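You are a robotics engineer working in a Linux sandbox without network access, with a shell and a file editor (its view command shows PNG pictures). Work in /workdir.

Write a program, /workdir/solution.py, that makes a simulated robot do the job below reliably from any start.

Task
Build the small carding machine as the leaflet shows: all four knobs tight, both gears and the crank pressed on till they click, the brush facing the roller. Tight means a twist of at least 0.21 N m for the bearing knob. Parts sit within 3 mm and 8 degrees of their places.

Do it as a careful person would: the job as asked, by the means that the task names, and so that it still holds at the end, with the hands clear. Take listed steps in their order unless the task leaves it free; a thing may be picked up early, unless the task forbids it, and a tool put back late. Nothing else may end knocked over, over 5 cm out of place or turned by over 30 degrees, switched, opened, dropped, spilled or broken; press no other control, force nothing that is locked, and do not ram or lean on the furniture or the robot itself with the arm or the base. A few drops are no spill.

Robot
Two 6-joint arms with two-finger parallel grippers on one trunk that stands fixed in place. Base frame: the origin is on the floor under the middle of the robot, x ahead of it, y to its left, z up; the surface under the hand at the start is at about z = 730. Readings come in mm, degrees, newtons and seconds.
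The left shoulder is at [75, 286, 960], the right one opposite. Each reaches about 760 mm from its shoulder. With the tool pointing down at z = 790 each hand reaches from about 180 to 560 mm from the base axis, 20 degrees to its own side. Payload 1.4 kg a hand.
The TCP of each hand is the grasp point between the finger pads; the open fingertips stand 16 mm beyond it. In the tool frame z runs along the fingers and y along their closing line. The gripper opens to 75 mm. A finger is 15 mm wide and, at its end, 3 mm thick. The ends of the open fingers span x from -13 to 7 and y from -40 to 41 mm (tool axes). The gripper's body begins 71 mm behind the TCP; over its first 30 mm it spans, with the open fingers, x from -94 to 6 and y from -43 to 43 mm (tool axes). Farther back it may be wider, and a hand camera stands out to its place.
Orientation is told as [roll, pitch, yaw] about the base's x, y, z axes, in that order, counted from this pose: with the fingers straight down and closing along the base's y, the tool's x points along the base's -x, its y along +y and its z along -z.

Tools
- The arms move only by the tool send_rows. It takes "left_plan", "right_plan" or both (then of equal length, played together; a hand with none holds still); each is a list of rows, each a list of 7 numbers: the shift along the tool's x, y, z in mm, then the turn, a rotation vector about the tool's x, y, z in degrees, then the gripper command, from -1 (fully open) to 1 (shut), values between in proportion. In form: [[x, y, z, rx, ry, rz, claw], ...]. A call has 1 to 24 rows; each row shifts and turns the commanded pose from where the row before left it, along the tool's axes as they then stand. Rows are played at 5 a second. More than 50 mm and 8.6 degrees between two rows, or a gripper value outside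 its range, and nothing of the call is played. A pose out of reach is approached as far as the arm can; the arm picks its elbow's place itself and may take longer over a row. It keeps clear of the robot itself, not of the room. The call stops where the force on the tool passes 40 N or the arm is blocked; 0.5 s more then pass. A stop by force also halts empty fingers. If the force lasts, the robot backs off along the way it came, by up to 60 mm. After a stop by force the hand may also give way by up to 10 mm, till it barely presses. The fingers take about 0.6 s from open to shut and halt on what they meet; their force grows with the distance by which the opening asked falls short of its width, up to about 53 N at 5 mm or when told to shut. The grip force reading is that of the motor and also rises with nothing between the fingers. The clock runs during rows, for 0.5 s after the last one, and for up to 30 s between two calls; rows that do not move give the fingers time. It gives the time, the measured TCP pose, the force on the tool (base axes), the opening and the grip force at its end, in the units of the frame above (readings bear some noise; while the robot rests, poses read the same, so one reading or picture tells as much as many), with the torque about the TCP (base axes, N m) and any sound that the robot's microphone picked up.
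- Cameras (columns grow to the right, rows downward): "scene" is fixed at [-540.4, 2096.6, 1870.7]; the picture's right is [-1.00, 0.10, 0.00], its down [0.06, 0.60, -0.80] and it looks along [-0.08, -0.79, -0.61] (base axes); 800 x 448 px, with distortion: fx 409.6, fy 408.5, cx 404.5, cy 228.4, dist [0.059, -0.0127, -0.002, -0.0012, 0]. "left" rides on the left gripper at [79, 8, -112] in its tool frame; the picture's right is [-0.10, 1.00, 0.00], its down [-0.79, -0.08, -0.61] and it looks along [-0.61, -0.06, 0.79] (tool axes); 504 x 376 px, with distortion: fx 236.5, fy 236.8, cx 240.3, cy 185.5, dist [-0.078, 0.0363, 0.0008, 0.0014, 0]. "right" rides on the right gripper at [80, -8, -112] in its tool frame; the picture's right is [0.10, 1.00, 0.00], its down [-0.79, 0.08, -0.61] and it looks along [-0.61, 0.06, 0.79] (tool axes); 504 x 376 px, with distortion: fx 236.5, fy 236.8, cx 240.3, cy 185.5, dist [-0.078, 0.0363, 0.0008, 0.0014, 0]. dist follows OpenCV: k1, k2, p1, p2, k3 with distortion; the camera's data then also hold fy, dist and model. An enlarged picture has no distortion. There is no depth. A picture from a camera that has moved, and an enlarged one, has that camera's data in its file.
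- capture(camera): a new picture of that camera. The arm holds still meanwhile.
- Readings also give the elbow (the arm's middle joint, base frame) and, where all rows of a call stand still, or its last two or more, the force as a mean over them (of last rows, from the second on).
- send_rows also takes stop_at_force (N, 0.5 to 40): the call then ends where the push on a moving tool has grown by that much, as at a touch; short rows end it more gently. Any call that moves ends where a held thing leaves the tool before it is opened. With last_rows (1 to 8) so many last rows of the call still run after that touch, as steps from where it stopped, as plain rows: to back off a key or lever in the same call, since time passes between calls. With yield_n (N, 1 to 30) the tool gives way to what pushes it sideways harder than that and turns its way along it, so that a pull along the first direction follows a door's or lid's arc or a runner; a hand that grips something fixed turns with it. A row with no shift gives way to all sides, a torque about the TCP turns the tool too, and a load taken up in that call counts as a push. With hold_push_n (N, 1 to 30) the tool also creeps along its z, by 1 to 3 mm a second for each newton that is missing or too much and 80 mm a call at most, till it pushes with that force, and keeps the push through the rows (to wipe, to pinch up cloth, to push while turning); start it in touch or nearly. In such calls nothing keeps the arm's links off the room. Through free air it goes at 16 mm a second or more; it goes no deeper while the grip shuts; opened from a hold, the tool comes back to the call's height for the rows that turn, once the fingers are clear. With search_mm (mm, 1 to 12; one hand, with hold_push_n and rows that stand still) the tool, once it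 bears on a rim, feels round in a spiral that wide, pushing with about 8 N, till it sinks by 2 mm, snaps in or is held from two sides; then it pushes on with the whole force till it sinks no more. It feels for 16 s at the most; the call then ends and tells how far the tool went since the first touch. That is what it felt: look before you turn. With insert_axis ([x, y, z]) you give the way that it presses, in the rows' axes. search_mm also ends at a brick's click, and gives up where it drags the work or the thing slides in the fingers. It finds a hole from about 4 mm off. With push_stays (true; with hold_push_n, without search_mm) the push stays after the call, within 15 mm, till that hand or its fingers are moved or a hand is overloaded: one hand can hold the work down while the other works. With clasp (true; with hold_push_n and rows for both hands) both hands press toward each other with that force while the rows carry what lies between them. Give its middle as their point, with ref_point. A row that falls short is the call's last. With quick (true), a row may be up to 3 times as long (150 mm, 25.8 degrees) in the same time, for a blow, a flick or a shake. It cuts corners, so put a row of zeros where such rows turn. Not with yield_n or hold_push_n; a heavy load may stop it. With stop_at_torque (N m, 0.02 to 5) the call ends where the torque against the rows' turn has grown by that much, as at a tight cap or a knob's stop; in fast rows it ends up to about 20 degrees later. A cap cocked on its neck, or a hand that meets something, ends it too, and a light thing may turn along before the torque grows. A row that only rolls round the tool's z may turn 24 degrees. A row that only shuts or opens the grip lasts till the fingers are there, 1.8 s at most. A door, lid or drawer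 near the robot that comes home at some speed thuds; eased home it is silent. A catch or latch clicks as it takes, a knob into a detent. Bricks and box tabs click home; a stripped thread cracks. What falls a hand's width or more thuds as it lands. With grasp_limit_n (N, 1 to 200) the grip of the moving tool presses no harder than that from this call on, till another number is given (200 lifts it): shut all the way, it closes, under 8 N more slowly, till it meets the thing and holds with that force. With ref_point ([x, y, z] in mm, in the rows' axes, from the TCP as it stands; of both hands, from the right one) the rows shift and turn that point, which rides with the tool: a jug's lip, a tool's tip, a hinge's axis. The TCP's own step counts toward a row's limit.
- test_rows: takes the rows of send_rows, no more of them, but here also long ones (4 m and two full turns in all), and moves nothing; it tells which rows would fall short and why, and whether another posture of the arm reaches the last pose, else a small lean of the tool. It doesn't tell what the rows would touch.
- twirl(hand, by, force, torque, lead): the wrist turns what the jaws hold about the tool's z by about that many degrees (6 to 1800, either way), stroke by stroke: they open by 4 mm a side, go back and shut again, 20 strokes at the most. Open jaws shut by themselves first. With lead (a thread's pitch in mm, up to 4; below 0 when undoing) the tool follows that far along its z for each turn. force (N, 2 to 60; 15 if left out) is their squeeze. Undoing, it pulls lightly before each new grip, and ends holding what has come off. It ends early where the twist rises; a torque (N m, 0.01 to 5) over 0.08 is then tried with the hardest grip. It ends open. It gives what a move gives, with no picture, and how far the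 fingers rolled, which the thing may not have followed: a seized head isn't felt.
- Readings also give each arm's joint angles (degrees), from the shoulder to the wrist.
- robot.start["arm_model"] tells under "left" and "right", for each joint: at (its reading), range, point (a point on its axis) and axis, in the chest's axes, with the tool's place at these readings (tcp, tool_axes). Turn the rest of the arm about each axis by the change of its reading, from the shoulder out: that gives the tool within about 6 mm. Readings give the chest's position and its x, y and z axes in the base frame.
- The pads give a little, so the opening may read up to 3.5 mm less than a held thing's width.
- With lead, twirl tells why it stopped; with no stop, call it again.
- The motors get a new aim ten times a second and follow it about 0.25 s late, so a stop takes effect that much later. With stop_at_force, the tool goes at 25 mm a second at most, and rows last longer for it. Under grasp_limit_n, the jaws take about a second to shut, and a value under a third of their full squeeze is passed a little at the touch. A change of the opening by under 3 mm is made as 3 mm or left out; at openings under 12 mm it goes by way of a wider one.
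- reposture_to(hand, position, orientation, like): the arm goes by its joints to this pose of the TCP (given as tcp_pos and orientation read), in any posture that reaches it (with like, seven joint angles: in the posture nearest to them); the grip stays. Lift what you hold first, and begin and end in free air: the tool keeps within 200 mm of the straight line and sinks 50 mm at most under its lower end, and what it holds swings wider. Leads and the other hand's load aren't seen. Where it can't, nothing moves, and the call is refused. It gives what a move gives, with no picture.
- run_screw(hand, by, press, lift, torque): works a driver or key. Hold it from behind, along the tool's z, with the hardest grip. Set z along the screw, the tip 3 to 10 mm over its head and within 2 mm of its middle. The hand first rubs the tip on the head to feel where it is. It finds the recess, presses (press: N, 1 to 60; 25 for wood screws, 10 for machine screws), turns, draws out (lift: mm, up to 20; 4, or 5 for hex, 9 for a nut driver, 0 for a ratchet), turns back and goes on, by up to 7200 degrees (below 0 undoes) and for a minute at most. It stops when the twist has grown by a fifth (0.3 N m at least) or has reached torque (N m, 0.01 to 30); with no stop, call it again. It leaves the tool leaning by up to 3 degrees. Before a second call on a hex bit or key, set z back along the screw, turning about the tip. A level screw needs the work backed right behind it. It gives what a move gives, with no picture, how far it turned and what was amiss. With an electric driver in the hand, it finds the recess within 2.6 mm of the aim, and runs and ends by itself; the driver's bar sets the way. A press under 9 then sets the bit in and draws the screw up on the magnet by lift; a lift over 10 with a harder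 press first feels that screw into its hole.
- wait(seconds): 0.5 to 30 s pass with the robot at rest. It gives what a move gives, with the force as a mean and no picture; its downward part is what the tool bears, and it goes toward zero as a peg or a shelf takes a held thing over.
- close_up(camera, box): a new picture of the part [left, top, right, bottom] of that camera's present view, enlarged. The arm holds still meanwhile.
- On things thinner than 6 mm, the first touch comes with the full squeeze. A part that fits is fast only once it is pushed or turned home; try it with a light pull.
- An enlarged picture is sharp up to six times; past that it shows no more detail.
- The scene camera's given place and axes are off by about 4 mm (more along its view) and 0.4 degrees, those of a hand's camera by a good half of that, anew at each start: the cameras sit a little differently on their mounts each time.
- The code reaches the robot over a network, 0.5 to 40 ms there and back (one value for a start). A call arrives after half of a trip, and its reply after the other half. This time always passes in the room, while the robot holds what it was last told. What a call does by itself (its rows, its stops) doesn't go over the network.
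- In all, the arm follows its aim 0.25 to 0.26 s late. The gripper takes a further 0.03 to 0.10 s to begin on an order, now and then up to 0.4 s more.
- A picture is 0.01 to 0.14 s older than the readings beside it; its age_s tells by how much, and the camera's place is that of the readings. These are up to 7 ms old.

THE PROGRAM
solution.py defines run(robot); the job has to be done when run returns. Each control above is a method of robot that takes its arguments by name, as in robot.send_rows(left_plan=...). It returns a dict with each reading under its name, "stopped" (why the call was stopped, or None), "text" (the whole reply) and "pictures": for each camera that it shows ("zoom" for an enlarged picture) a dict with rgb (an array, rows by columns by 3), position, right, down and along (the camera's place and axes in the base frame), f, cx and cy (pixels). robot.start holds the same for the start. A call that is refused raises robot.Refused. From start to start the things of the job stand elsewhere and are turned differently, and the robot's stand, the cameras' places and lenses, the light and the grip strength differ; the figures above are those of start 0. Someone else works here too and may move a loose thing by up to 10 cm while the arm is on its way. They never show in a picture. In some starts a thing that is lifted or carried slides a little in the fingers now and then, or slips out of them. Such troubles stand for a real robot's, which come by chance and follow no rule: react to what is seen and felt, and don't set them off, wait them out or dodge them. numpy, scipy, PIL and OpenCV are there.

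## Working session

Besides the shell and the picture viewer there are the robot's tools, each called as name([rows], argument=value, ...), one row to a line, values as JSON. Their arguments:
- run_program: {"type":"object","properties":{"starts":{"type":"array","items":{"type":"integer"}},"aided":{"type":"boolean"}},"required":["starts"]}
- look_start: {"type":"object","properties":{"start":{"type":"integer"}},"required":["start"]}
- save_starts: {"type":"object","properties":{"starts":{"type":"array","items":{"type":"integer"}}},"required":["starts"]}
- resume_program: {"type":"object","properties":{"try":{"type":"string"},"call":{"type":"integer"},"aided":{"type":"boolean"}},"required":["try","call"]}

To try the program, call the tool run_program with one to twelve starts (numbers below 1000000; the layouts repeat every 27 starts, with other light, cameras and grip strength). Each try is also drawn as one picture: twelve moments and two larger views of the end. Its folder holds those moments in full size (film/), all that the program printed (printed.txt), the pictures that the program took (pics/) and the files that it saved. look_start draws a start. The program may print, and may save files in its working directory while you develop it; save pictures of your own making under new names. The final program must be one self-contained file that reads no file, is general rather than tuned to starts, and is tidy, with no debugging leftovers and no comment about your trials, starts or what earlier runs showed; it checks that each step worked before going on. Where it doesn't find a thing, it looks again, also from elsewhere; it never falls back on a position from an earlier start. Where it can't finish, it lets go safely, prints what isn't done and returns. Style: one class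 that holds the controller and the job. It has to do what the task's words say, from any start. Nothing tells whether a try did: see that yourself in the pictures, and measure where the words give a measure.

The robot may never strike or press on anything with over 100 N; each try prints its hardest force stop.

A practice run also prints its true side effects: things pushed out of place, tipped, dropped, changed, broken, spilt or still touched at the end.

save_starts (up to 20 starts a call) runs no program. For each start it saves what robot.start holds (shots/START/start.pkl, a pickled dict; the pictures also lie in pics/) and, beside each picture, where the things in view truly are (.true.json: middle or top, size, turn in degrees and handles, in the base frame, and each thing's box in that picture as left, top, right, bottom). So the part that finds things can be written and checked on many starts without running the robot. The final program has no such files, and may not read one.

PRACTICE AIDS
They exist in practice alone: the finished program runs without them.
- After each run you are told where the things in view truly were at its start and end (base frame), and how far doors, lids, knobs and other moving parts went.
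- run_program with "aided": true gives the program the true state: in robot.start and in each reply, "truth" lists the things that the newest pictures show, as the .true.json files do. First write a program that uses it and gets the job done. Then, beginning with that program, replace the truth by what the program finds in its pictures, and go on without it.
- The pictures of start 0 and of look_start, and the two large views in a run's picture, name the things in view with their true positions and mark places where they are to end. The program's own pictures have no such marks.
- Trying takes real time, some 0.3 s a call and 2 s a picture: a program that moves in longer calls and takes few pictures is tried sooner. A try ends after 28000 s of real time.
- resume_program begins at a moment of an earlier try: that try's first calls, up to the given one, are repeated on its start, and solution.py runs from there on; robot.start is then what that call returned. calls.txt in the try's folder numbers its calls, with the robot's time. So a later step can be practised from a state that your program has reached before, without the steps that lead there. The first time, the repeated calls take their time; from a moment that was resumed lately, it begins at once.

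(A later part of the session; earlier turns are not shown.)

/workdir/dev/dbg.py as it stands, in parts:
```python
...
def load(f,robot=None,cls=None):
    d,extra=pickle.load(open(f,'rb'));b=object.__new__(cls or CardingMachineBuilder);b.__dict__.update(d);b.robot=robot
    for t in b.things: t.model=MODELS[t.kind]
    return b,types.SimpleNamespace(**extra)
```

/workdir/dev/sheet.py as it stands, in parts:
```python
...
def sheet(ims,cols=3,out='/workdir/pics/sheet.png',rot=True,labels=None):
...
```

run_program(starts=[158,159,160,161,162,163,164,165,166,167,168,169])

```text
start 158: the program ran to its end; ended at 1846 s after 1231 calls; force stops 0; side effects: none; picture: runs/068_start158/film.png
truly, at the start (base frame, mm): feed chute middle [335.0, 75.0, 749.0], turned -90.0 degrees; bearing block middle [395.0, 328.0, 747.0], turned 0.0 degrees; bearing cap middle [395.0, -388.0, 746.0], turned 0.0 degrees; brass washer middle [260.0, -120.0, 749.0], turned -90.0 degrees; brass washer middle [260.0, -170.0, 749.0], turned -90.0 degrees; bearing block middle [434.0, 420.0, 746.0], turned -159.0 degrees; bearing cap middle [335.0, -447.0, 746.0], turned 170.0 degrees; brass washer middle [260.0, -220.0, 749.0], turned -90.0 degrees; brass washer middle [260.0, -270.0, 749.0], turned -90.0 degrees; large carding roller middle [467.0, 227.0, 798.0], turned -90.0 degrees; small carding roller middle [474.0, -293.0, 768.0], turned -90.0 degrees; packer brush middle [358.0, -194.0, 767.0], turned -20.0 degrees; batt pick middle [335.0, -25.0, 793.0], turned -90.0 degrees; bearing knob middle [209.0, 202.0, 746.0], turned -54.0 degrees; bearing knob middle [270.0, 220.0, 755.0], turned -74.0 degrees; bearing knob middle [383.0, -229.0, 755.0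], turned 157.0 degrees
truly, at the end (base frame, mm): feed chute middle [484.0, 78.0, 797.0], turned -90.0 degrees; bearing block middle [443.0, -45.0, 813.0], turned -90.0 degrees; bearing cap middle [444.0, -45.0, 828.0], turned 90.0 degrees; brass washer middle [524.0, 63.0, 837.0], turned -100.0 degrees; brass washer middle [444.0, 62.0, 837.0], turned -103.0 degrees; bearing block middle [524.0, -46.0, 813.0], turned 90.0 degrees; bearing cap middle [523.0, -45.0, 828.0], turned 90.0 degrees; brass washer middle [523.0, -152.0, 837.0], turned 130.0 degrees; brass washer middle [444.0, -154.0, 837.0], turned -70.0 degrees; large carding roller middle [471.0, -86.0, 821.0], turned -90.0 degrees; small carding roller middle [477.0, -5.0, 821.0], turned -90.0 degrees; packer brush middle [483.0, -163.0, 813.0], turned -90.0 degrees; batt pick middle [526.0, 127.0, 815.0], turned -60.0 degrees; bearing knob middle [444.0, 63.0, 855.0], turned 52.0 degrees; bearing knob middle [523.0, -153.0, 855.0], turned -167.0 degrees; bearing knob middle [443.0, -153.0, 855.0], turned 77.0 degrees
The carding machine is built.

start 159: the program ran to its end; ended at 2450 s after 1625 calls; force stops 0; side effects: none; picture: runs/068_start159/film.png
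truly, at the start (base frame, mm): feed chute middle [435.0, 125.0, 749.0], turned -90.0 degrees; bearing block middle [495.0, 378.0, 747.0], turned 0.0 degrees; bearing cap middle [566.0, -313.0, 746.0], turned -174.0 degrees; brass washer middle [360.0, -70.0, 749.0], turned -90.0 degrees; brass washer middle [360.0, -120.0, 749.0], turned -90.0 degrees; bearing block middle [495.0, 426.0, 747.0], turned 0.0 degrees; bearing cap middle [495.0, -386.0, 746.0], turned 0.0 degrees; brass washer middle [360.0, -170.0, 749.0], turned -90.0 degrees; brass washer middle [360.0, -220.0, 749.0], turned -90.0 degrees; large carding roller middle [567.0, 277.0, 798.0], turned -90.0 degrees; small carding roller middle [574.0, -243.0, 768.0], turned -90.0 degrees; packer brush middle [485.0, -55.0, 756.0], turned -121.0 degrees; batt pick middle [435.0, 25.0, 793.0], turned -90.0 degrees; bearing knob middle [349.0, 137.0, 755.0], turned -2.0 degrees; bearing knob middle [490.0, -13.0, 755.0], turned 40.0 degrees; bearing knob middle [337.0, 230.0, 755.0], turned -22.0 degrees
truly, at the end (base frame, mm): feed chute middle [550.0, 139.0, 797.0], turned 94.0 degrees; bearing block middle [516.0, 15.0, 813.0], turned -87.0 degrees; bearing cap middle [516.0, 15.0, 828.0], turned -87.0 degrees; brass washer middle [590.0, 127.0, 837.0], turned -103.0 degrees; brass washer middle [511.0, 123.0, 837.0], turned 151.0 degrees; bearing block middle [597.0, 19.0, 813.0], turned -87.0 degrees; bearing cap middle [597.0, 20.0, 828.0], turned 94.0 degrees; brass washer middle [604.0, -88.0, 837.0], turned -94.0 degrees; brass washer middle [523.0, -93.0, 837.0], turned 33.0 degrees; large carding roller middle [547.0, -24.0, 821.0], turned -87.0 degrees; small carding roller middle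 [548.0, 57.0, 821.0], turned 93.0 degrees; packer brush middle [564.0, -101.0, 813.0], turned -88.0 degrees; batt pick middle [588.0, 192.0, 815.0], turned -56.0 degrees; bearing knob middle [511.0, 123.0, 855.0], turned 28.0 degrees; bearing knob middle [590.0, 128.0, 855.0], turned 12.0 degrees; bearing knob middle [523.0, -93.0, 855.0], turned -98.0 degrees
feed chute: stopped in row 2 (left hand): the held thing left the tool
far left washer: the washer does not go in
The carding machine is built.

start 160: the program ran to its end; ended at 2050 s after 1371 calls; force stops 0; side effects: none; picture: runs/068_start160/film.png
truly, at the start (base frame, mm): feed chute middle [252.0, 55.0, 749.0], turned 13.0 degrees; bearing block middle [395.0, 428.0, 747.0], turned 0.0 degrees; bearing cap middle [395.0, -288.0, 746.0], turned 0.0 degrees; brass washer middle [260.0, -20.0, 749.0], turned -90.0 degrees; brass washer middle [260.0, -70.0, 749.0], turned -90.0 degrees; bearing block middle [315.0, 505.0, 747.0], turned 177.0 degrees; bearing cap middle [395.0, -336.0, 746.0], turned 0.0 degrees; brass washer middle [260.0, -120.0, 749.0], turned -90.0 degrees; brass washer middle [260.0, -170.0, 749.0], turned -90.0 degrees; large carding roller middle [467.0, 327.0, 798.0], turned -90.0 degrees; small carding roller middle [474.0, -193.0, 768.0], turned -90.0 degrees; packer brush middle [335.0, -43.0, 777.0], turned -90.0 degrees; batt pick middle [335.0, 75.0, 793.0], turned -90.0 degrees; bearing knob middle [386.0, 126.0, 755.0], turned -133.0 degrees; bearing knob middle [398.0, -103.0, 755.0], turned 107.0 degrees; bearing knob middle [392.0, -3.0, 755.0], turned -4.0 degrees
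truly, at the end (base frame, mm): feed chute middle [486.0, 177.0, 797.0], turned 90.0 degrees; bearing block middle [446.0, 56.0, 813.0], turned -90.0 degrees; bearing cap middle [446.0, 56.0, 828.0], turned 90.0 degrees; brass washer middle [446.0, 163.0, 837.0], turned 105.0 degrees; brass washer middle [526.0, 163.0, 837.0], turned -91.0 degrees; bearing block middle [526.0, 55.0, 813.0], turned -90.0 degrees; bearing cap middle [526.0, 55.0, 828.0], turned 90.0 degrees; brass washer middle [526.0, -52.0, 837.0], turned -111.0 degrees; brass washer middle [446.0, -53.0, 837.0], turned -89.0 degrees; large carding roller middle [474.0, 15.0, 821.0], turned -91.0 degrees; small carding roller middle [480.0, 96.0, 821.0], turned -90.0 degrees; packer brush middle [485.0, -63.0, 813.0], turned -89.0 degrees; batt pick middle [528.0, 227.0, 815.0], turned -90.0 degrees; bearing knob middle [526.0, 163.0, 855.0], turned -158.0 degrees; bearing knob middle [446.0, 163.0, 855.0], turned 90.0 degrees; bearing knob middle [525.0, -53.0, 855.0], turned 88.0 degrees
feed chute: the grip on the chute missed
feed chute: the chute is not seen in the fingers
feed chute: the grip on the chute missed
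The carding machine is built.

start 161: the program ran to its end; ended at 2094 s after 1357 calls; force stops 0; side effects: none; picture: runs/068_start161/film.png
truly, at the start (base frame, mm): feed chute middle [355.0, 208.0, 749.0], turned -10.0 degrees; bearing block middle [478.0, 479.0, 747.0], turned 1.0 degrees; bearing cap middle [315.0, -324.0, 746.0], turned 86.0 degrees; brass washer middle [260.0, 30.0, 749.0], turned -90.0 degrees; brass washer middle [260.0, -20.0, 749.0], turned -90.0 degrees; bearing block middle [393.0, 578.0, 738.0], turned -3.0 degrees; bearing cap middle [479.0, -323.0, 745.0], turned -168.0 degrees; brass washer middle [260.0, -70.0, 749.0], turned -90.0 degrees; brass washer middle [260.0, -120.0, 749.0], turned -90.0 degrees; large carding roller middle [467.0, 378.0, 798.0], turned -90.0 degrees; small carding roller middle [474.0, -142.0, 768.0], turned -90.0 degrees; packer brush middle [388.0, 85.0, 766.0], turned 20.0 degrees; batt pick middle [335.0, 125.0, 793.0], turned -90.0 degrees; bearing knob middle [227.0, 102.0, 755.0], turned 97.0 degrees; bearing knob middle [399.0, 28.0, 755.0], turned -43.0 degrees; bearing knob middle [216.0, 173.0, 746.0], turned 31.0 degrees
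truly, at the end (base frame, mm): feed chute middle [488.0, 228.0, 797.0], turned 90.0 degrees; bearing block middle [529.0, 105.0, 813.0], turned -90.0 degrees; bearing cap middle [528.0, 105.0, 828.0], turned 90.0 degrees; brass washer middle [529.0, 213.0, 837.0], turned -15.0 degrees; brass washer middle [449.0, 213.0, 837.0], turned -34.0 degrees; bearing block middle [448.0, 105.0, 813.0], turned -90.0 degrees; bearing cap middle [448.0, 105.0, 828.0], turned -90.0 degrees; brass washer middle [448.0, -2.0, 837.0], turned -101.0 degrees; brass washer middle [529.0, -4.0, 837.0], turned -91.0 degrees; large carding roller middle [476.0, 65.0, 821.0], turned -90.0 degrees; small carding roller middle [483.0, 145.0, 821.0], turned -91.0 degrees; packer brush middle [488.0, -13.0, 813.0], turned -90.0 degrees; batt pick middle [530.0, 277.0, 815.0], turned -60.0 degrees; bearing knob middle [528.0, -3.0, 855.0], turned -2.0 degrees; bearing knob middle [448.0, -3.0, 855.0], turned -62.0 degrees; bearing knob middle [448.0, 213.0, 855.0], turned 159.0 degrees
feed chute: stopped in row 2 (left hand): the held thing left the tool
feed chute: stopped in row 3 (left hand): the held thing left the tool
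near block: stopped in row 1 (left hand): the held thing left the tool
large gear: stopped in row 1 (left hand): the held thing left the tool
The carding machine is built.

start 162: the program ran to its end; ended at 2499 s after 1646 calls; force stops 0; side effects: none; picture: runs/068_start162/film.png
truly, at the start (base frame, mm): feed chute middle [385.0, 249.0, 749.0], turned -92.0 degrees; bearing block middle [606.0, 329.0, 747.0], turned -8.0 degrees; bearing cap middle [502.0, -372.0, 746.0], turned 3.0 degrees; brass washer middle [410.0, -120.0, 749.0], turned -90.0 degrees; brass washer middle [410.0, -170.0, 749.0], turned -90.0 degrees; bearing block middle [620.0, 430.0, 739.0], turned 0.0 degrees; bearing cap middle [505.0, -477.0, 744.0], turned 173.0 degrees; brass washer middle [410.0, -220.0, 749.0], turned -90.0 degrees; brass washer middle [410.0, -270.0, 749.0], turned -90.0 degrees; large carding roller middle [617.0, 227.0, 798.0], turned -90.0 degrees; small carding roller middle [624.0, -293.0, 768.0], turned -90.0 degrees; packer brush middle [459.0, 21.0, 766.0], turned 46.0 degrees; batt pick middle [485.0, -25.0, 793.0], turned -90.0 degrees; bearing knob middle [512.0, 207.0, 755.0], turned -162.0 degrees; bearing knob middle [360.0, 92.0, 746.0], turned 125.0 degrees; bearing knob middle [364.0, -141.0, 746.0], turned 175.0 degrees
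truly, at the end (base frame, mm): feed chute middle [598.0, 92.0, 797.0], turned -86.0 degrees; bearing block middle [646.0, -27.0, 813.0], turned -86.0 degrees; bearing cap middle [566.0, -32.0, 828.0], turned 94.0 degrees; brass washer middle [639.0, 81.0, 837.0], turned -124.0 degrees; brass washer middle [559.0, 76.0, 837.0], turned -98.0 degrees; bearing block middle [566.0, -32.0, 813.0], turned 94.0 degrees; bearing cap middle [646.0, -27.0, 828.0], turned -86.0 degrees; brass washer middle [653.0, -135.0, 837.0], turned -25.0 degrees; brass washer middle [574.0, -140.0, 837.0], turned -65.0 degrees; large carding roller middle [596.0, -71.0, 821.0], turned -86.0 degrees; small carding roller middle [597.0, 11.0, 821.0], turned 93.0 degrees; packer brush middle [614.0, -148.0, 813.0], turned -86.0 degrees; batt pick middle [637.0, 145.0, 815.0], turned -56.0 degrees; bearing knob middle [573.0, -140.0, 855.0], turned 101.0 degrees; bearing knob middle [653.0, -135.0, 855.0], turned 59.0 degrees; bearing knob middle [639.0, 81.0, 855.0], turned 178.0 degrees
far right knob: the frame is not where it was
The carding machine is built.

start 163: the program ran to its end; ended at 1518 s after 933 calls; force stops 0; side effects: none; picture: runs/068_start163/film.png
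truly, at the start (base frame, mm): feed chute middle [361.0, 179.0, 749.0], turned 0.0 degrees; bearing block middle [395.0, 478.0, 747.0], turned 0.0 degrees; bearing cap middle [395.0, -238.0, 746.0], turned 0.0 degrees; brass washer middle [260.0, 30.0, 749.0], turned -90.0 degrees; brass washer middle [260.0, -20.0, 749.0], turned -90.0 degrees; bearing block middle [384.0, 559.0, 747.0], turned -2.0 degrees; bearing cap middle [395.0, -286.0, 746.0], turned 0.0 degrees; brass washer middle [260.0, -70.0, 749.0], turned -90.0 degrees; brass washer middle [260.0, -120.0, 749.0], turned -90.0 degrees; large carding roller middle [467.0, 377.0, 798.0], turned -90.0 degrees; small carding roller middle [474.0, -143.0, 768.0], turned -90.0 degrees; packer brush middle [332.0, 46.0, 756.0], turned 37.0 degrees; batt pick middle [335.0, 125.0, 793.0], turned -90.0 degrees; bearing knob middle [251.0, 392.0, 755.0], turned 120.0 degrees; bearing knob middle [252.0, 323.0, 755.0], turned 139.0 degrees; bearing knob middle [395.0, 245.0, 755.0], turned -97.0 degrees
truly, at the end (base frame, mm): feed chute middle [485.0, 227.0, 797.0], turned 90.0 degrees; bearing block middle [526.0, 105.0, 813.0], turned -90.0 degrees; bearing cap middle [526.0, 105.0, 828.0], turned 90.0 degrees; brass washer middle [445.0, 214.0, 837.0], turned 92.0 degrees; brass washer middle [526.0, 213.0, 837.0], turned -68.0 degrees; bearing block middle [445.0, 105.0, 813.0], turned -90.0 degrees; bearing cap middle [445.0, 105.0, 828.0], turned 90.0 degrees; brass washer middle [445.0, -2.0, 837.0], turned -90.0 degrees; brass washer middle [525.0, -3.0, 837.0], turned 9.0 degrees; large carding roller middle [471.0, 65.0, 821.0], turned -90.0 degrees; small carding roller middle [479.0, 145.0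, 821.0], turned -90.0 degrees; packer brush middle [332.0, 46.0, 756.0], turned 37.0 degrees; batt pick middle [335.0, 125.0, 793.0], turned -90.0 degrees; bearing knob middle [525.0, -3.0, 855.0], turned -33.0 degrees; bearing knob middle [445.0, 213.0, 855.0], turned 120.0 degrees; bearing knob middle [525.0, 213.0, 855.0], turned 29.0 degrees
near right knob: the near right knob is not seen to sit right
near right knob: the knob is out of reach
near right knob: the knob is out of reach
near right knob: the knob is out of reach
near right knob: the knob is out of reach
near right knob: the knob is out of reach
Stopped: the near right knob could not be fitted.
Not done: near right knob, large gear, small gear, crank, pick, brush

start 164: the program ran to its end; ended at 2616 s after 1738 calls; force stops 0; side effects: none; picture: runs/068_start164/film.png
truly, at the start (base frame, mm): feed chute middle [499.0, 89.0, 749.0], turned 73.0 degrees; bearing block middle [545.0, 328.0, 747.0], turned 0.0 degrees; bearing cap middle [633.0, -417.0, 746.0], turned 1.0 degrees; brass washer middle [410.0, -120.0, 749.0], turned -90.0 degrees; brass washer middle [410.0, -170.0, 749.0], turned -90.0 degrees; bearing block middle [458.0, 424.0, 739.0], turned -3.0 degrees; bearing cap middle [476.0, -496.0, 739.0], turned -4.0 degrees; brass washer middle [410.0, -220.0, 749.0], turned -90.0 degrees; brass washer middle [410.0, -270.0, 749.0], turned -90.0 degrees; large carding roller middle [617.0, 227.0, 798.0], turned -90.0 degrees; small carding roller middle [624.0, -293.0, 768.0], turned -90.0 degrees; packer brush middle [441.0, -130.0, 768.0], turned -137.0 degrees; batt pick middle [485.0, -25.0, 793.0], turned -90.0 degrees; bearing knob middle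 [419.0, 225.0, 755.0], turned 32.0 degrees; bearing knob middle [367.0, 150.0, 746.0], turned -74.0 degrees; bearing knob middle [386.0, 38.0, 755.0], turned 87.0 degrees
truly, at the end (base frame, mm): feed chute middle [598.0, 90.0, 797.0], turned 94.0 degrees; bearing block middle [646.0, -28.0, 813.0], turned -86.0 degrees; bearing cap middle [566.0, -34.0, 828.0], turned 94.0 degrees; brass washer middle [575.0, -141.0, 837.0], turned 56.0 degrees; brass washer middle [655.0, -136.0, 837.0], turned -136.0 degrees; bearing block middle [566.0, -34.0, 813.0], turned -86.0 degrees; bearing cap middle [646.0, -28.0, 828.0], turned 94.0 degrees; brass washer middle [639.0, 79.0, 837.0], turned -124.0 degrees; large carding roller middle [597.0, -72.0, 821.0], turned -86.0 degrees; small carding roller middle [597.0, 9.0, 821.0], turned 94.0 degrees; packer brush middle [615.0, -150.0, 813.0], turned -86.0 degrees; batt pick middle [636.0, 144.0, 815.0], turned -55.0 degrees; bearing knob middle [575.0, -142.0, 855.0], turned -33.0 degrees; bearing knob middle [559.0, 73.0, 855.0], turned -140.0 degrees; bearing knob middle [654.0, -136.0, 855.0], turned 47.0 degrees; bearing knob middle [639.0, 79.0, 855.0], turned -32.0 degrees
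far block: stopped in row 1 (left hand): the held thing left the tool
far left washer: the right hand is held back
near right washer: the right arm would be stretched too far
The carding machine is built.

start 165: the program ran to its end; ended at 1921 s after 1268 calls; force stops 0; side effects: none; picture: runs/068_start165/film.png
truly, at the start (base frame, mm): feed chute middle [335.0, 125.0, 749.0], turned -90.0 degrees; bearing block middle [516.0, 392.0, 747.0], turned 7.0 degrees; bearing cap middle [395.0, -338.0, 746.0], turned 0.0 degrees; brass washer middle [260.0, -70.0, 749.0], turned -90.0 degrees; brass washer middle [260.0, -120.0, 749.0], turned -90.0 degrees; bearing block middle [371.0, 486.0, 738.0], turned 0.0 degrees; bearing cap middle [405.0, -428.0, 744.0], turned -170.0 degrees; brass washer middle [260.0, -170.0, 749.0], turned -90.0 degrees; brass washer middle [260.0, -220.0, 749.0], turned -90.0 degrees; large carding roller middle [467.0, 278.0, 798.0], turned -90.0 degrees; small carding roller middle [474.0, -242.0, 768.0], turned -90.0 degrees; packer brush middle [362.0, -33.0, 758.0], turned 78.0 degrees; batt pick middle [335.0, 25.0, 793.0], turned -90.0 degrees; bearing knob middle [260.0, 276.0, 755.0], turned -180.0 degrees; bearing knob middle [396.0, 53.0, 755.0], turned 8.0 degrees; bearing knob middle [227.0, 107.0, 755.0], turned -114.0 degrees
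truly, at the end (base frame, mm): feed chute middle [486.0, 128.0, 797.0], turned -90.0 degrees; bearing block middle [525.0, 5.0, 813.0], turned -90.0 degrees; bearing cap middle [446.0, 5.0, 828.0], turned 90.0 degrees; brass washer middle [525.0, 113.0, 837.0], turned -91.0 degrees; brass washer middle [445.0, 114.0, 837.0], turned -91.0 degrees; bearing block middle [445.0, 5.0, 813.0], turned -90.0 degrees; bearing cap middle [526.0, 5.0, 828.0], turned -90.0 degrees; brass washer middle [526.0, -103.0, 837.0], turned -110.0 degrees; brass washer middle [446.0, -102.0, 837.0], turned 150.0 degrees; large carding roller middle [473.0, -35.0, 821.0], turned -90.0 degrees; small carding roller middle [479.0, 46.0, 821.0], turned -90.0 degrees; packer brush middle [486.0, -113.0, 813.0], turned -90.0 degrees; batt pick middle [528.0, 177.0, 815.0], turned -61.0 degrees; bearing knob middle [445.0, 113.0, 855.0], turned -141.0 degrees; bearing knob middle [446.0, -103.0, 855.0], turned 117.0 degrees; bearing knob middle [525.0, 114.0, 855.0], turned 39.0 degrees
The carding machine is built.

start 166: the program ran to its end; ended at 2067 s after 1337 calls; force stops 0; side effects: none; picture: runs/068_start166/film.png
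truly, at the start (base frame, mm): feed chute middle [355.0, 60.0, 749.0], turned 16.0 degrees; bearing block middle [310.0, 319.0, 747.0], turned -2.0 degrees; bearing cap middle [395.0, -388.0, 746.0], turned 0.0 degrees; brass washer middle [260.0, -120.0, 749.0], turned -90.0 degrees; brass washer middle [260.0, -170.0, 749.0], turned -90.0 degrees; bearing block middle [330.0, 387.0, 747.0], turned -178.0 degrees; bearing cap middle [426.0, -481.0, 745.0], turned 22.0 degrees; brass washer middle [260.0, -220.0, 749.0], turned -90.0 degrees; brass washer middle [260.0, -270.0, 749.0], turned -90.0 degrees; large carding roller middle [467.0, 227.0, 798.0], turned -90.0 degrees; small carding roller middle [474.0, -293.0, 768.0], turned -90.0 degrees; packer brush middle [387.0, -256.0, 766.0], turned -118.0 degrees; batt pick middle [335.0, -25.0, 793.0], turned -90.0 degrees; bearing knob middle [215.0, 193.0, 746.0], turned -34.0 degrees; bearing knob middle [399.0, -14.0, 755.0], turned -101.0 degrees; bearing knob middle [250.0, 2.0, 755.0], turned 28.0 degrees
truly, at the end (base frame, mm): feed chute middle [486.0, 77.0, 797.0], turned -90.0 degrees; bearing block middle [446.0, -45.0, 813.0], turned 90.0 degrees; bearing cap middle [446.0, -45.0, 828.0], turned 90.0 degrees; brass washer middle [447.0, 62.0, 837.0], turned -91.0 degrees; brass washer middle [526.0, 62.0, 837.0], turned -92.0 degrees; bearing block middle [526.0, -45.0, 813.0], turned -90.0 degrees; bearing cap middle [526.0, -45.0, 828.0], turned 90.0 degrees; brass washer middle [446.0, -153.0, 837.0], turned 167.0 degrees; brass washer middle [526.0, -154.0, 837.0], turned -79.0 degrees; large carding roller middle [474.0, -85.0, 821.0], turned -90.0 degrees; small carding roller middle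 [480.0, -4.0, 821.0], turned -90.0 degrees; packer brush middle [486.0, -164.0, 813.0], turned -90.0 degrees; batt pick middle [528.0, 126.0, 815.0], turned -60.0 degrees; bearing knob middle [445.0, -153.0, 855.0], turned 161.0 degrees; bearing knob middle [446.0, 63.0, 855.0], turned -147.0 degrees; bearing knob middle [526.0, 63.0, 855.0], turned 45.0 degrees
far block: there is no good grip on the block
far block: there is no good grip on the block
far block: there is no good grip on the block
The carding machine is built.

start 167: the program ran to its end; ended at 2445 s after 1616 calls; force stops 0; side effects: none; picture: runs/068_start167/film.png
truly, at the start (base frame, mm): feed chute middle [435.0, 175.0, 749.0], turned -90.0 degrees; bearing block middle [345.0, 410.0, 747.0], turned 93.0 degrees; bearing cap middle [495.0, -288.0, 746.0], turned 0.0 degrees; brass washer middle [360.0, -20.0, 749.0], turned -90.0 degrees; brass washer middle [360.0, -70.0, 749.0], turned -90.0 degrees; bearing block middle [462.0, 509.0, 747.0], turned -125.0 degrees; bearing cap middle [559.0, -323.0, 746.0], turned 179.0 degrees; brass washer middle [360.0, -120.0, 749.0], turned -90.0 degrees; brass washer middle [360.0, -170.0, 749.0], turned -90.0 degrees; large carding roller middle [567.0, 328.0, 798.0], turned -90.0 degrees; small carding roller middle [574.0, -192.0, 768.0], turned -90.0 degrees; packer brush middle [491.0, 40.0, 758.0], turned 6.0 degrees; batt pick middle [435.0, 75.0, 793.0], turned -90.0 degrees; bearing knob middle [362.0, 203.0, 755.0], turned -139.0 degrees; bearing knob middle [496.0, -98.0, 755.0], turned 155.0 degrees; bearing knob middle [354.0, 90.0, 755.0], turned 150.0 degrees
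truly, at the end (base frame, mm): feed chute middle [551.0, 188.0, 797.0], turned 91.0 degrees; bearing block middle [513.0, 65.0, 813.0], turned -89.0 degrees; bearing cap middle [594.0, 66.0, 828.0], turned 91.0 degrees; brass washer middle [512.0, 173.0, 837.0], turned 131.0 degrees; brass washer middle [593.0, 174.0, 837.0], turned 168.0 degrees; bearing block middle [594.0, 66.0, 813.0], turned 91.0 degrees; bearing cap middle [513.0, 65.0, 828.0], turned -89.0 degrees; brass washer middle [594.0, -41.0, 837.0], turned -10.0 degrees; brass washer middle [514.0, -42.0, 837.0], turned -89.0 degrees; large carding roller middle [542.0, 25.0, 821.0], turned -90.0 degrees; small carding roller middle [547.0, 106.0, 821.0], turned 91.0 degrees; packer brush middle [555.0, -53.0, 813.0], turned -89.0 degrees; batt pick middle [594.0, 238.0, 815.0], turned -75.0 degrees; bearing knob middle [512.0, 173.0, 855.0], turned 149.0 degrees; bearing knob middle [592.0, 174.0, 855.0], turned 157.0 degrees; bearing knob middle [595.0, -42.0, 855.0], turned 104.0 degrees
The carding machine is built.

start 168: the program ran to its end; ended at 2029 s after 1332 calls; force stops 0; side effects: none; picture: runs/068_start168/film.png
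truly, at the start (base frame, mm): feed chute middle [385.0, 225.0, 749.0], turned -90.0 degrees; bearing block middle [445.0, 478.0, 747.0], turned 0.0 degrees; bearing cap middle [569.0, -237.0, 746.0], turned 175.0 degrees; brass washer middle [310.0, 30.0, 749.0], turned -90.0 degrees; brass washer middle [310.0, -20.0, 749.0], turned -90.0 degrees; bearing block middle [386.0, 553.0, 747.0], turned 7.0 degrees; bearing cap middle [379.0, -315.0, 746.0], turned -100.0 degrees; brass washer middle [310.0, -70.0, 749.0], turned -90.0 degrees; brass washer middle [310.0, -120.0, 749.0], turned -90.0 degrees; large carding roller middle [517.0, 377.0, 798.0], turned -90.0 degrees; small carding roller middle [524.0, -143.0, 768.0], turned -90.0 degrees; packer brush middle [434.0, 24.0, 763.0], turned 48.0 degrees; batt pick middle [385.0, 125.0, 793.0], turned -90.0 degrees; bearing knob middle [328.0, 167.0, 755.0], turned -178.0 degrees; bearing knob middle [289.0, 429.0, 755.0], turned 3.0 degrees; bearing knob middle [335.0, 356.0, 755.0], turned 46.0 degrees
truly, at the end (base frame, mm): feed chute middle [508.0, 228.0, 797.0], turned -84.0 degrees; bearing block middle [480.0, 102.0, 813.0], turned -84.0 degrees; bearing cap middle [560.0, 110.0, 828.0], turned -84.0 degrees; brass washer middle [548.0, 219.0, 837.0], turned -103.0 degrees; brass washer middle [469.0, 209.0, 837.0], turned 137.0 degrees; bearing block middle [559.0, 110.0, 813.0], turned -84.0 degrees; bearing cap middle [480.0, 102.0, 828.0], turned -84.0 degrees; brass washer middle [491.0, -5.0, 837.0], turned -66.0 degrees; brass washer middle [571.0, 4.0, 837.0], turned -63.0 degrees; large carding roller middle [511.0, 65.0, 821.0], turned -84.0 degrees; small carding roller middle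 [509.0, 145.0, 821.0], turned 96.0 degrees; packer brush middle [532.0, -11.0, 813.0], turned -84.0 degrees; batt pick middle [544.0, 282.0, 815.0], turned -54.0 degrees; bearing knob middle [549.0, 218.0, 855.0], turned -117.0 degrees; bearing knob middle [469.0, 210.0, 855.0], turned -109.0 degrees; bearing knob middle [491.0, -5.0, 855.0], turned 11.0 degrees
brush: the brush is not where it was
The carding machine is built.

start 169: the program ran to its end; ended at 1880 s after 1271 calls; force stops 0; side effects: none; picture: runs/068_start169/film.png
truly, at the start (base frame, mm): feed chute middle [263.0, 272.0, 749.0], turned -86.0 degrees; bearing block middle [395.0, 378.0, 747.0], turned 0.0 degrees; bearing cap middle [342.0, -312.0, 746.0], turned 171.0 degrees; brass washer middle [260.0, -70.0, 749.0], turned -90.0 degrees; brass washer middle [260.0, -120.0, 749.0], turned -90.0 degrees; bearing block middle [382.0, 471.0, 744.0], turned 175.0 degrees; bearing cap middle [395.0, -386.0, 746.0], turned 0.0 degrees; brass washer middle [260.0, -170.0, 749.0], turned -90.0 degrees; brass washer middle [260.0, -220.0, 749.0], turned -90.0 degrees; large carding roller middle [467.0, 278.0, 798.0], turned -90.0 degrees; small carding roller middle [474.0, -242.0, 768.0], turned -90.0 degrees; packer brush middle [399.0, -26.0, 758.0], turned 174.0 degrees; batt pick middle [335.0, 25.0, 793.0], turned -90.0 degrees; bearing knob middle [388.0, 121.0, 755.0], turned 13.0 degrees; bearing knob middle [380.0, -129.0, 755.0], turned -19.0 degrees; bearing knob middle [322.0, -73.0, 755.0], turned -32.0 degrees
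truly, at the end (base frame, mm): feed chute middle [486.0, 127.0, 797.0], turned -90.0 degrees; bearing block middle [446.0, 5.0, 813.0], turned -90.0 degrees; bearing cap middle [446.0, 5.0, 828.0], turned -90.0 degrees; brass washer middle [526.0, 113.0, 837.0], turned -92.0 degrees; brass washer middle [445.0, 112.0, 837.0], turned -51.0 degrees; bearing block middle [527.0, 4.0, 813.0], turned 90.0 degrees; bearing cap middle [526.0, 4.0, 828.0], turned 90.0 degrees; brass washer middle [526.0, -103.0, 837.0], turned -111.0 degrees; brass washer middle [447.0, -104.0, 837.0], turned 151.0 degrees; large carding roller middle [474.0, -36.0, 821.0], turned -91.0 degrees; small carding roller middle [480.0, 45.0, 821.0], turned -90.0 degrees; packer brush middle [486.0, -114.0, 813.0], turned -90.0 degrees; batt pick middle [528.0, 177.0, 815.0], turned -75.0 degrees; bearing knob middle [526.0, 113.0, 855.0], turned -23.0 degrees; bearing knob middle [526.0, -103.0, 855.0], turned -16.0 degrees; bearing knob middle [446.0, -103.0, 855.0], turned -115.0 degrees
The carding machine is built.
```

View /workdir/runs/068_start163/film.png

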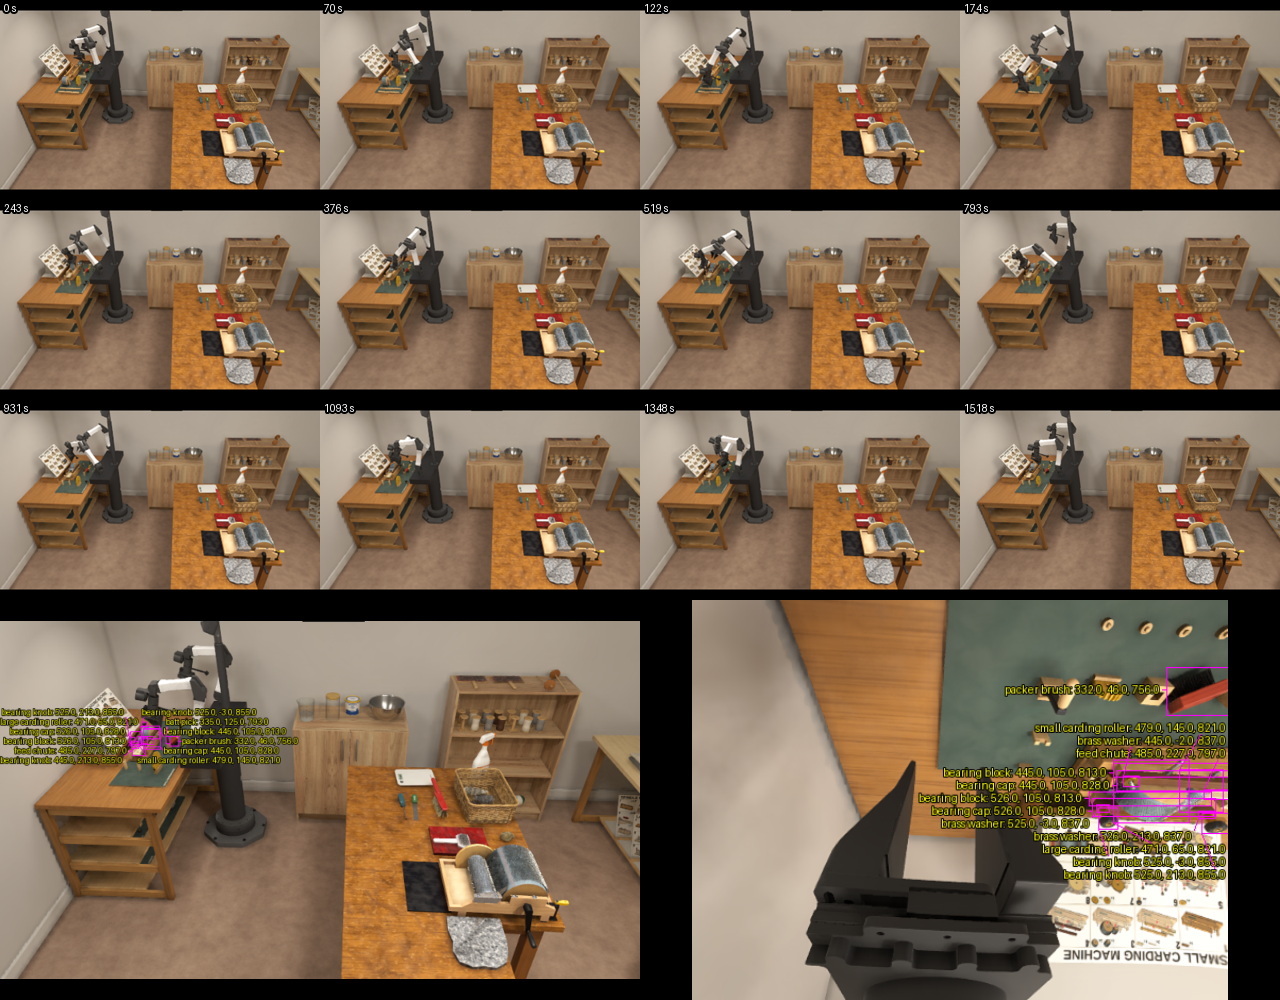

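```bash
cd /workdir; cp solution.py dev/final_A.py; tail -130 runs/068_start163/calls.txt | awk '{printf "%s:%s:%s ", $1,$2,substr($4,1,1)}'; echo; ls runs/068_start163/pics/*.png | wc -l; ls runs/068_start163/pics/*.png | sed 's/.*\///' | sort -n | tail -70 | tr '\n' ' '
```

```text
804:1204.4:s 805:1210.0:s 806:1211.7:s 807:1215.7:s 808:1221.2:s 809:1222.8:s 810:1226.7:s 811:1232.7:s 812:1234.2:s 813:1238.4:s 814:1238.4:c 815:1239.7:s 816:1240.5:s 817:1246.0:s 818:1247.7:s 819:1251.6:s 820:1252.4:s 821:1257.9:s 822:1259.7:s 823:1263.4:s 824:1269.0:s 825:1270.5:s 826:1274.6:s 827:1280.1:s 828:1281.7:s 829:1285.6:s 830:1285.7:c 831:1286.8:s 832:1292.3:s 833:1294.0:s 834:1298.0:s 835:1298.7:s 836:1303.4:s 837:1304.4:s 838:1304.4:c 839:1306.1:s 840:1309.3:s 841:1309.4:c 842:1311.9:s 843:1311.9:c 844:1315.3:s 845:1318.3:s 846:1319.0:s 847:1319.0:c 848:1320.7:s 849:1320.8:c 850:1321.7:s 851:1322.4:s 852:1323.3:s 853:1325.1:s 854:1325.1:c 855:1326.1:s 856:1330.5:s 857:1331.4:s 858:1332.4:s 859:1336.1:s 860:1336.2:c 861:1336.2:c 862:1341.3:s 863:1342.0:s 864:1342.0:c 865:1342.1:c 866:1343.4:s 867:1344.1:s 868:1345.0:s 869:1346.5:s 870:1346.6:c 871:1346.6:c 872:1348.1:s 873:1349.0:s 874:1350.4:s 875:1350.4:c 876:1350.5:c 877:1352.3:s 878:1354.9:s 879:1355.0:c 880:1358.5:s 881:1358.6:c 882:1362.0:s 883:1365.6:s 884:1367.7:s 885:1367.7:c 886:1371.0:s 887:1371.0:c 888:1380.3:s 889:1380.4:c 890:1383.2:s 891:1383.2:c 892:1391.0:s 893:1394.7:s 894:1396.8:s 895:1396.8:c 896:1400.0:s 897:1400.0:c 898:1409.9:s 899:1409.9:c 900:1414.0:s 901:1414.0:c 902:1422.3:s 903:1425.6:s 904:1427.7:s 905:1427.7:c 906:1430.9:s 907:1431.0:c 908:1440.9:s 909:1440.9:c 910:1445.0:s 911:1445.0:c 912:1453.0:s 913:1456.2:s 914:1458.3:s 915:1458.3:c 916:1461.5:s 917:1461.5:c 918:1471.6:s 919:1471.7:c 920:1475.7:s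 921:1475.8:c 922:1483.8:s 923:1487.1:s 924:1489.3:s 925:1489.3:c 926:1492.5:s 927:1492.5:c 928:1502.3:s 929:1502.3:c 930:1506.3:s 931:1506.4:c 932:1514.7:s 933:1517.9:s 
279
704_zoom.png 705_zoom.png 709_zoom.png 710_zoom.png 717_zoom.png 718_zoom.png 722_zoom.png 723_zoom.png 729_zoom.png 732_zoom.png 738_zoom.png 752_zoom.png 765_zoom.png 776_zoom.png 789_zoom.png 795_zoom.png 798_zoom.png 800_zoom.png 806_zoom.png 808_zoom.png 812_zoom.png 819_zoom.png 820_zoom.png 822_zoom.png 823_zoom.png 833_zoom.png 834_zoom.png 838_zoom.png 839_zoom.png 845_zoom.png 847_zoom.png 853_zoom.png 870_zoom.png 887_zoom.png 895_zoom.png 898_zoom.png 900_zoom.png 904_zoom.png 906_zoom.png 911_zoom.png 917_zoom.png 918_zoom.png 921_zoom.png 922_zoom.png 927_zoom.png 928_zoom.png 933_zoom.png 934_zoom.png 937_zoom.png 939_zoom.png 943_zoom.png 945_zoom.png 947_zoom.png 949_zoom.png 953_zoom.png 955_zoom.png 957_zoom.png 959_zoom.png 964_zoom.png 966_zoom.png 968_zoom.png 970_zoom.png 974_zoom.png 976_zoom.png 978_zoom.png 980_zoom.png 984_zoom.png 986_zoom.png 989_zoom.png 991_zoom.png 
```

```bash
cd /workdir; cat > /tmp/sh.py <<'E'
import cv2,sys,numpy as np,glob
d=glob.glob('/workdir/runs/'+sys.argv[1])[-1]
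ims=[]
for n in sys.argv[2:]:
    im=cv2.resize(cv2.imread(glob.glob(f'{d}/pics/{int(n):03d}_*.png')[0]),(400,298));cv2.putText(im,n,(5,20),0,0.7,(0,255,255),2);ims.append(im)
while len(ims)%4: ims.append(ims[0]*0)
cv2.imwrite('/workdir/pics/sheet.png',np.vstack([np.hstack(ims[i:i+4]) for i in range(0,len(ims),4)]))
E
python3 /tmp/sh.py 068_start163 900 906 911 917 918 921 922 927 928 933 934 937 939 943 945 947
```

```text
(no output)
```

View /workdir/pics/sheet.png

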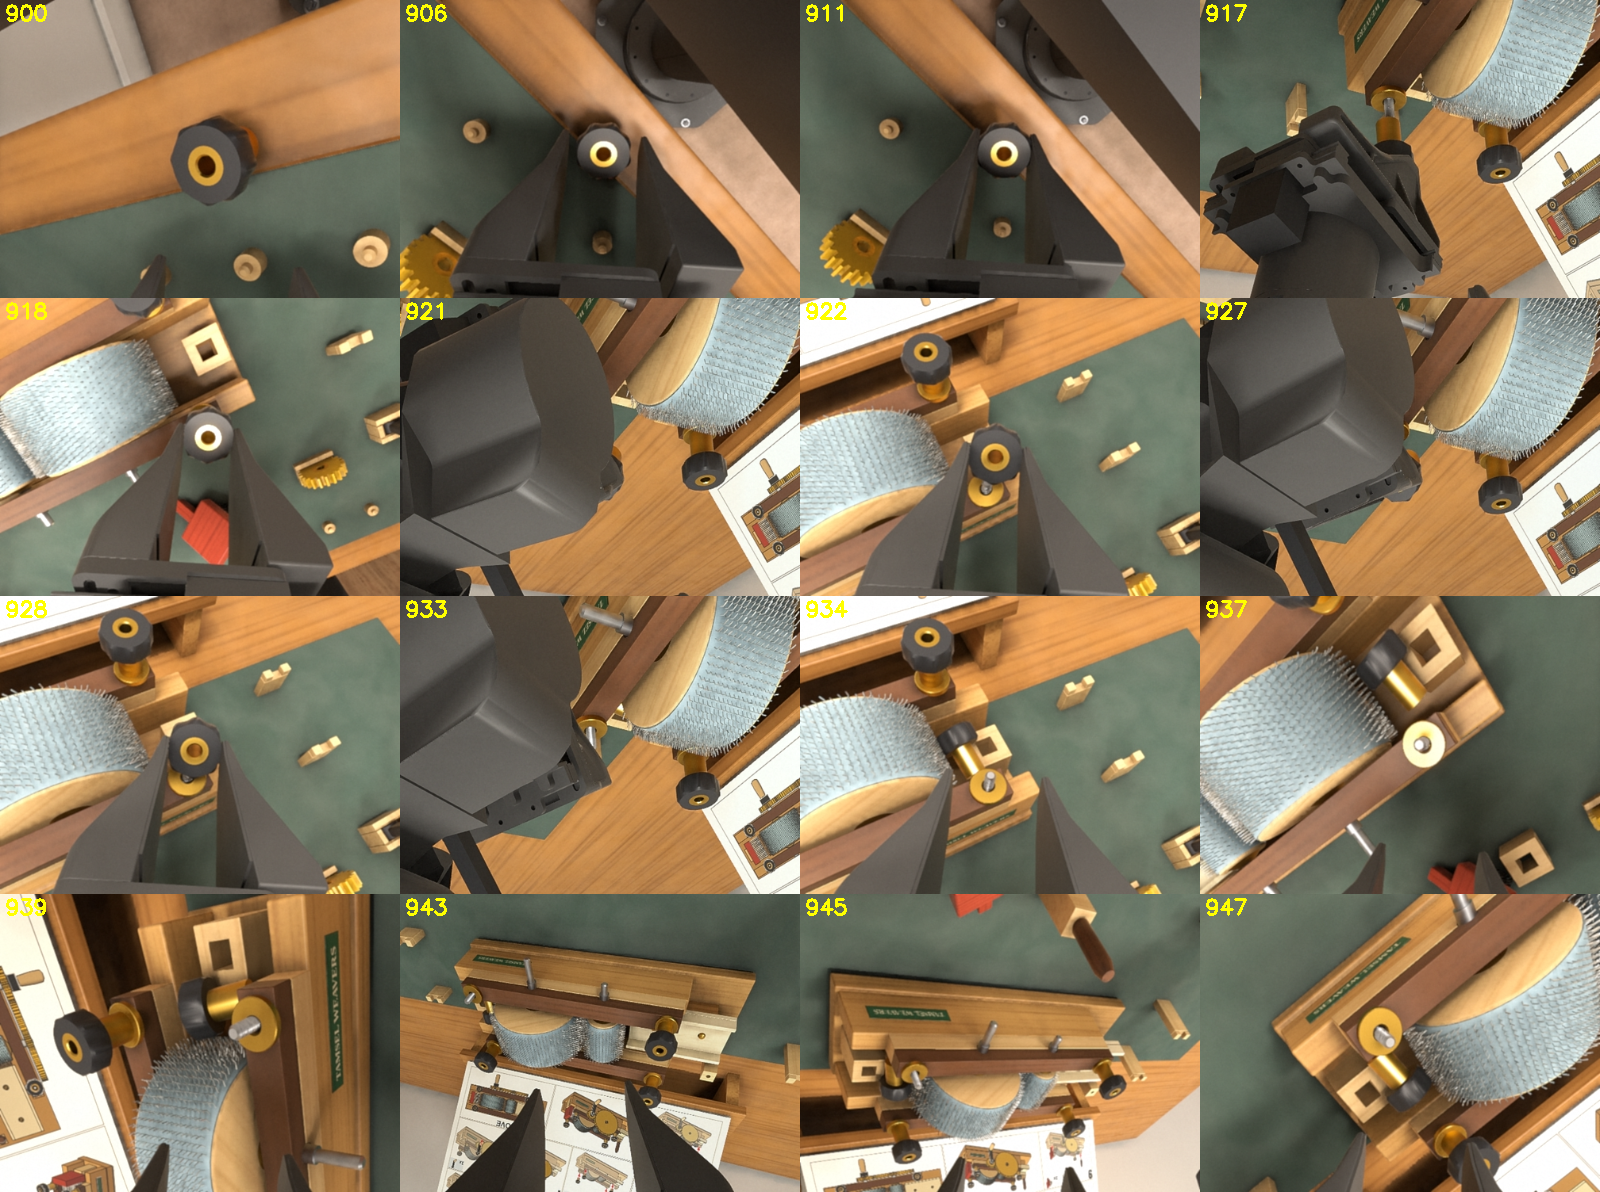

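```bash
cd /workdir; python3 - <<'E'
import json,numpy as np
for n in (906,911,917,918,921,922,927,928,933,934):
    j=json.load(open(f'runs/068_start163/pics/{n}_zoom.json'))
    print(n,np.round(j['position'],1),np.round(j['along'],2),np.round(j['right'],2),round(j['f']),round(j['cx']),round(j['cy']))
import cv2
ims=[cv2.imread(f'runs/068_start163/pics/{n}_zoom.png') for n in (911,917,918,922,928,934)]
print(ims[0].shape)
cv2.imwrite('pics/sheet.png',np.vstack([np.hstack(ims[:3]),np.hstack(ims[3:])]))
E
```

```text
906 [189.6 -94.1 905.2] [ 0.19  0.23 -0.95] [-0.69  0.72  0.04] 357 258 216
911 [187.6 -95.7 924.5] [ 0.2   0.23 -0.95] [-0.69  0.73  0.03] 353 258 213
917 [ 250.4  339.7 1119.5] [ 0.44 -0.88 -0.2 ] [0.9  0.41 0.14] 900 212 510
918 [ 481.4  -24.4 1028.6] [-0.32  0.14 -0.94] [-0.46 -0.89  0.03] 372 263 211
921 [ 250.2  339.9 1119.5] [ 0.44 -0.88 -0.2 ] [0.9  0.42 0.14] 903 218 523
922 [ 409.7   18.3 1023.4] [ 0.19 -0.16 -0.97] [-0.47 -0.88  0.06] 399 247 238
927 [ 250.2  339.9 1119.5] [ 0.44 -0.88 -0.2 ] [0.9  0.42 0.14] 880 217 546
928 [ 408.5   27.8 1006.2] [ 0.2  -0.22 -0.96] [-0.47 -0.88  0.1 ] 398 246 233
933 [ 250.2  339.9 1119.5] [ 0.44 -0.88 -0.2 ] [0.9  0.42 0.14] 872 216 541
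934 [ 390.8   39.  1025. ] [ 0.18 -0.21 -0.96] [-0.47 -0.87  0.1 ] 439 248 282
(376, 504, 3)
```

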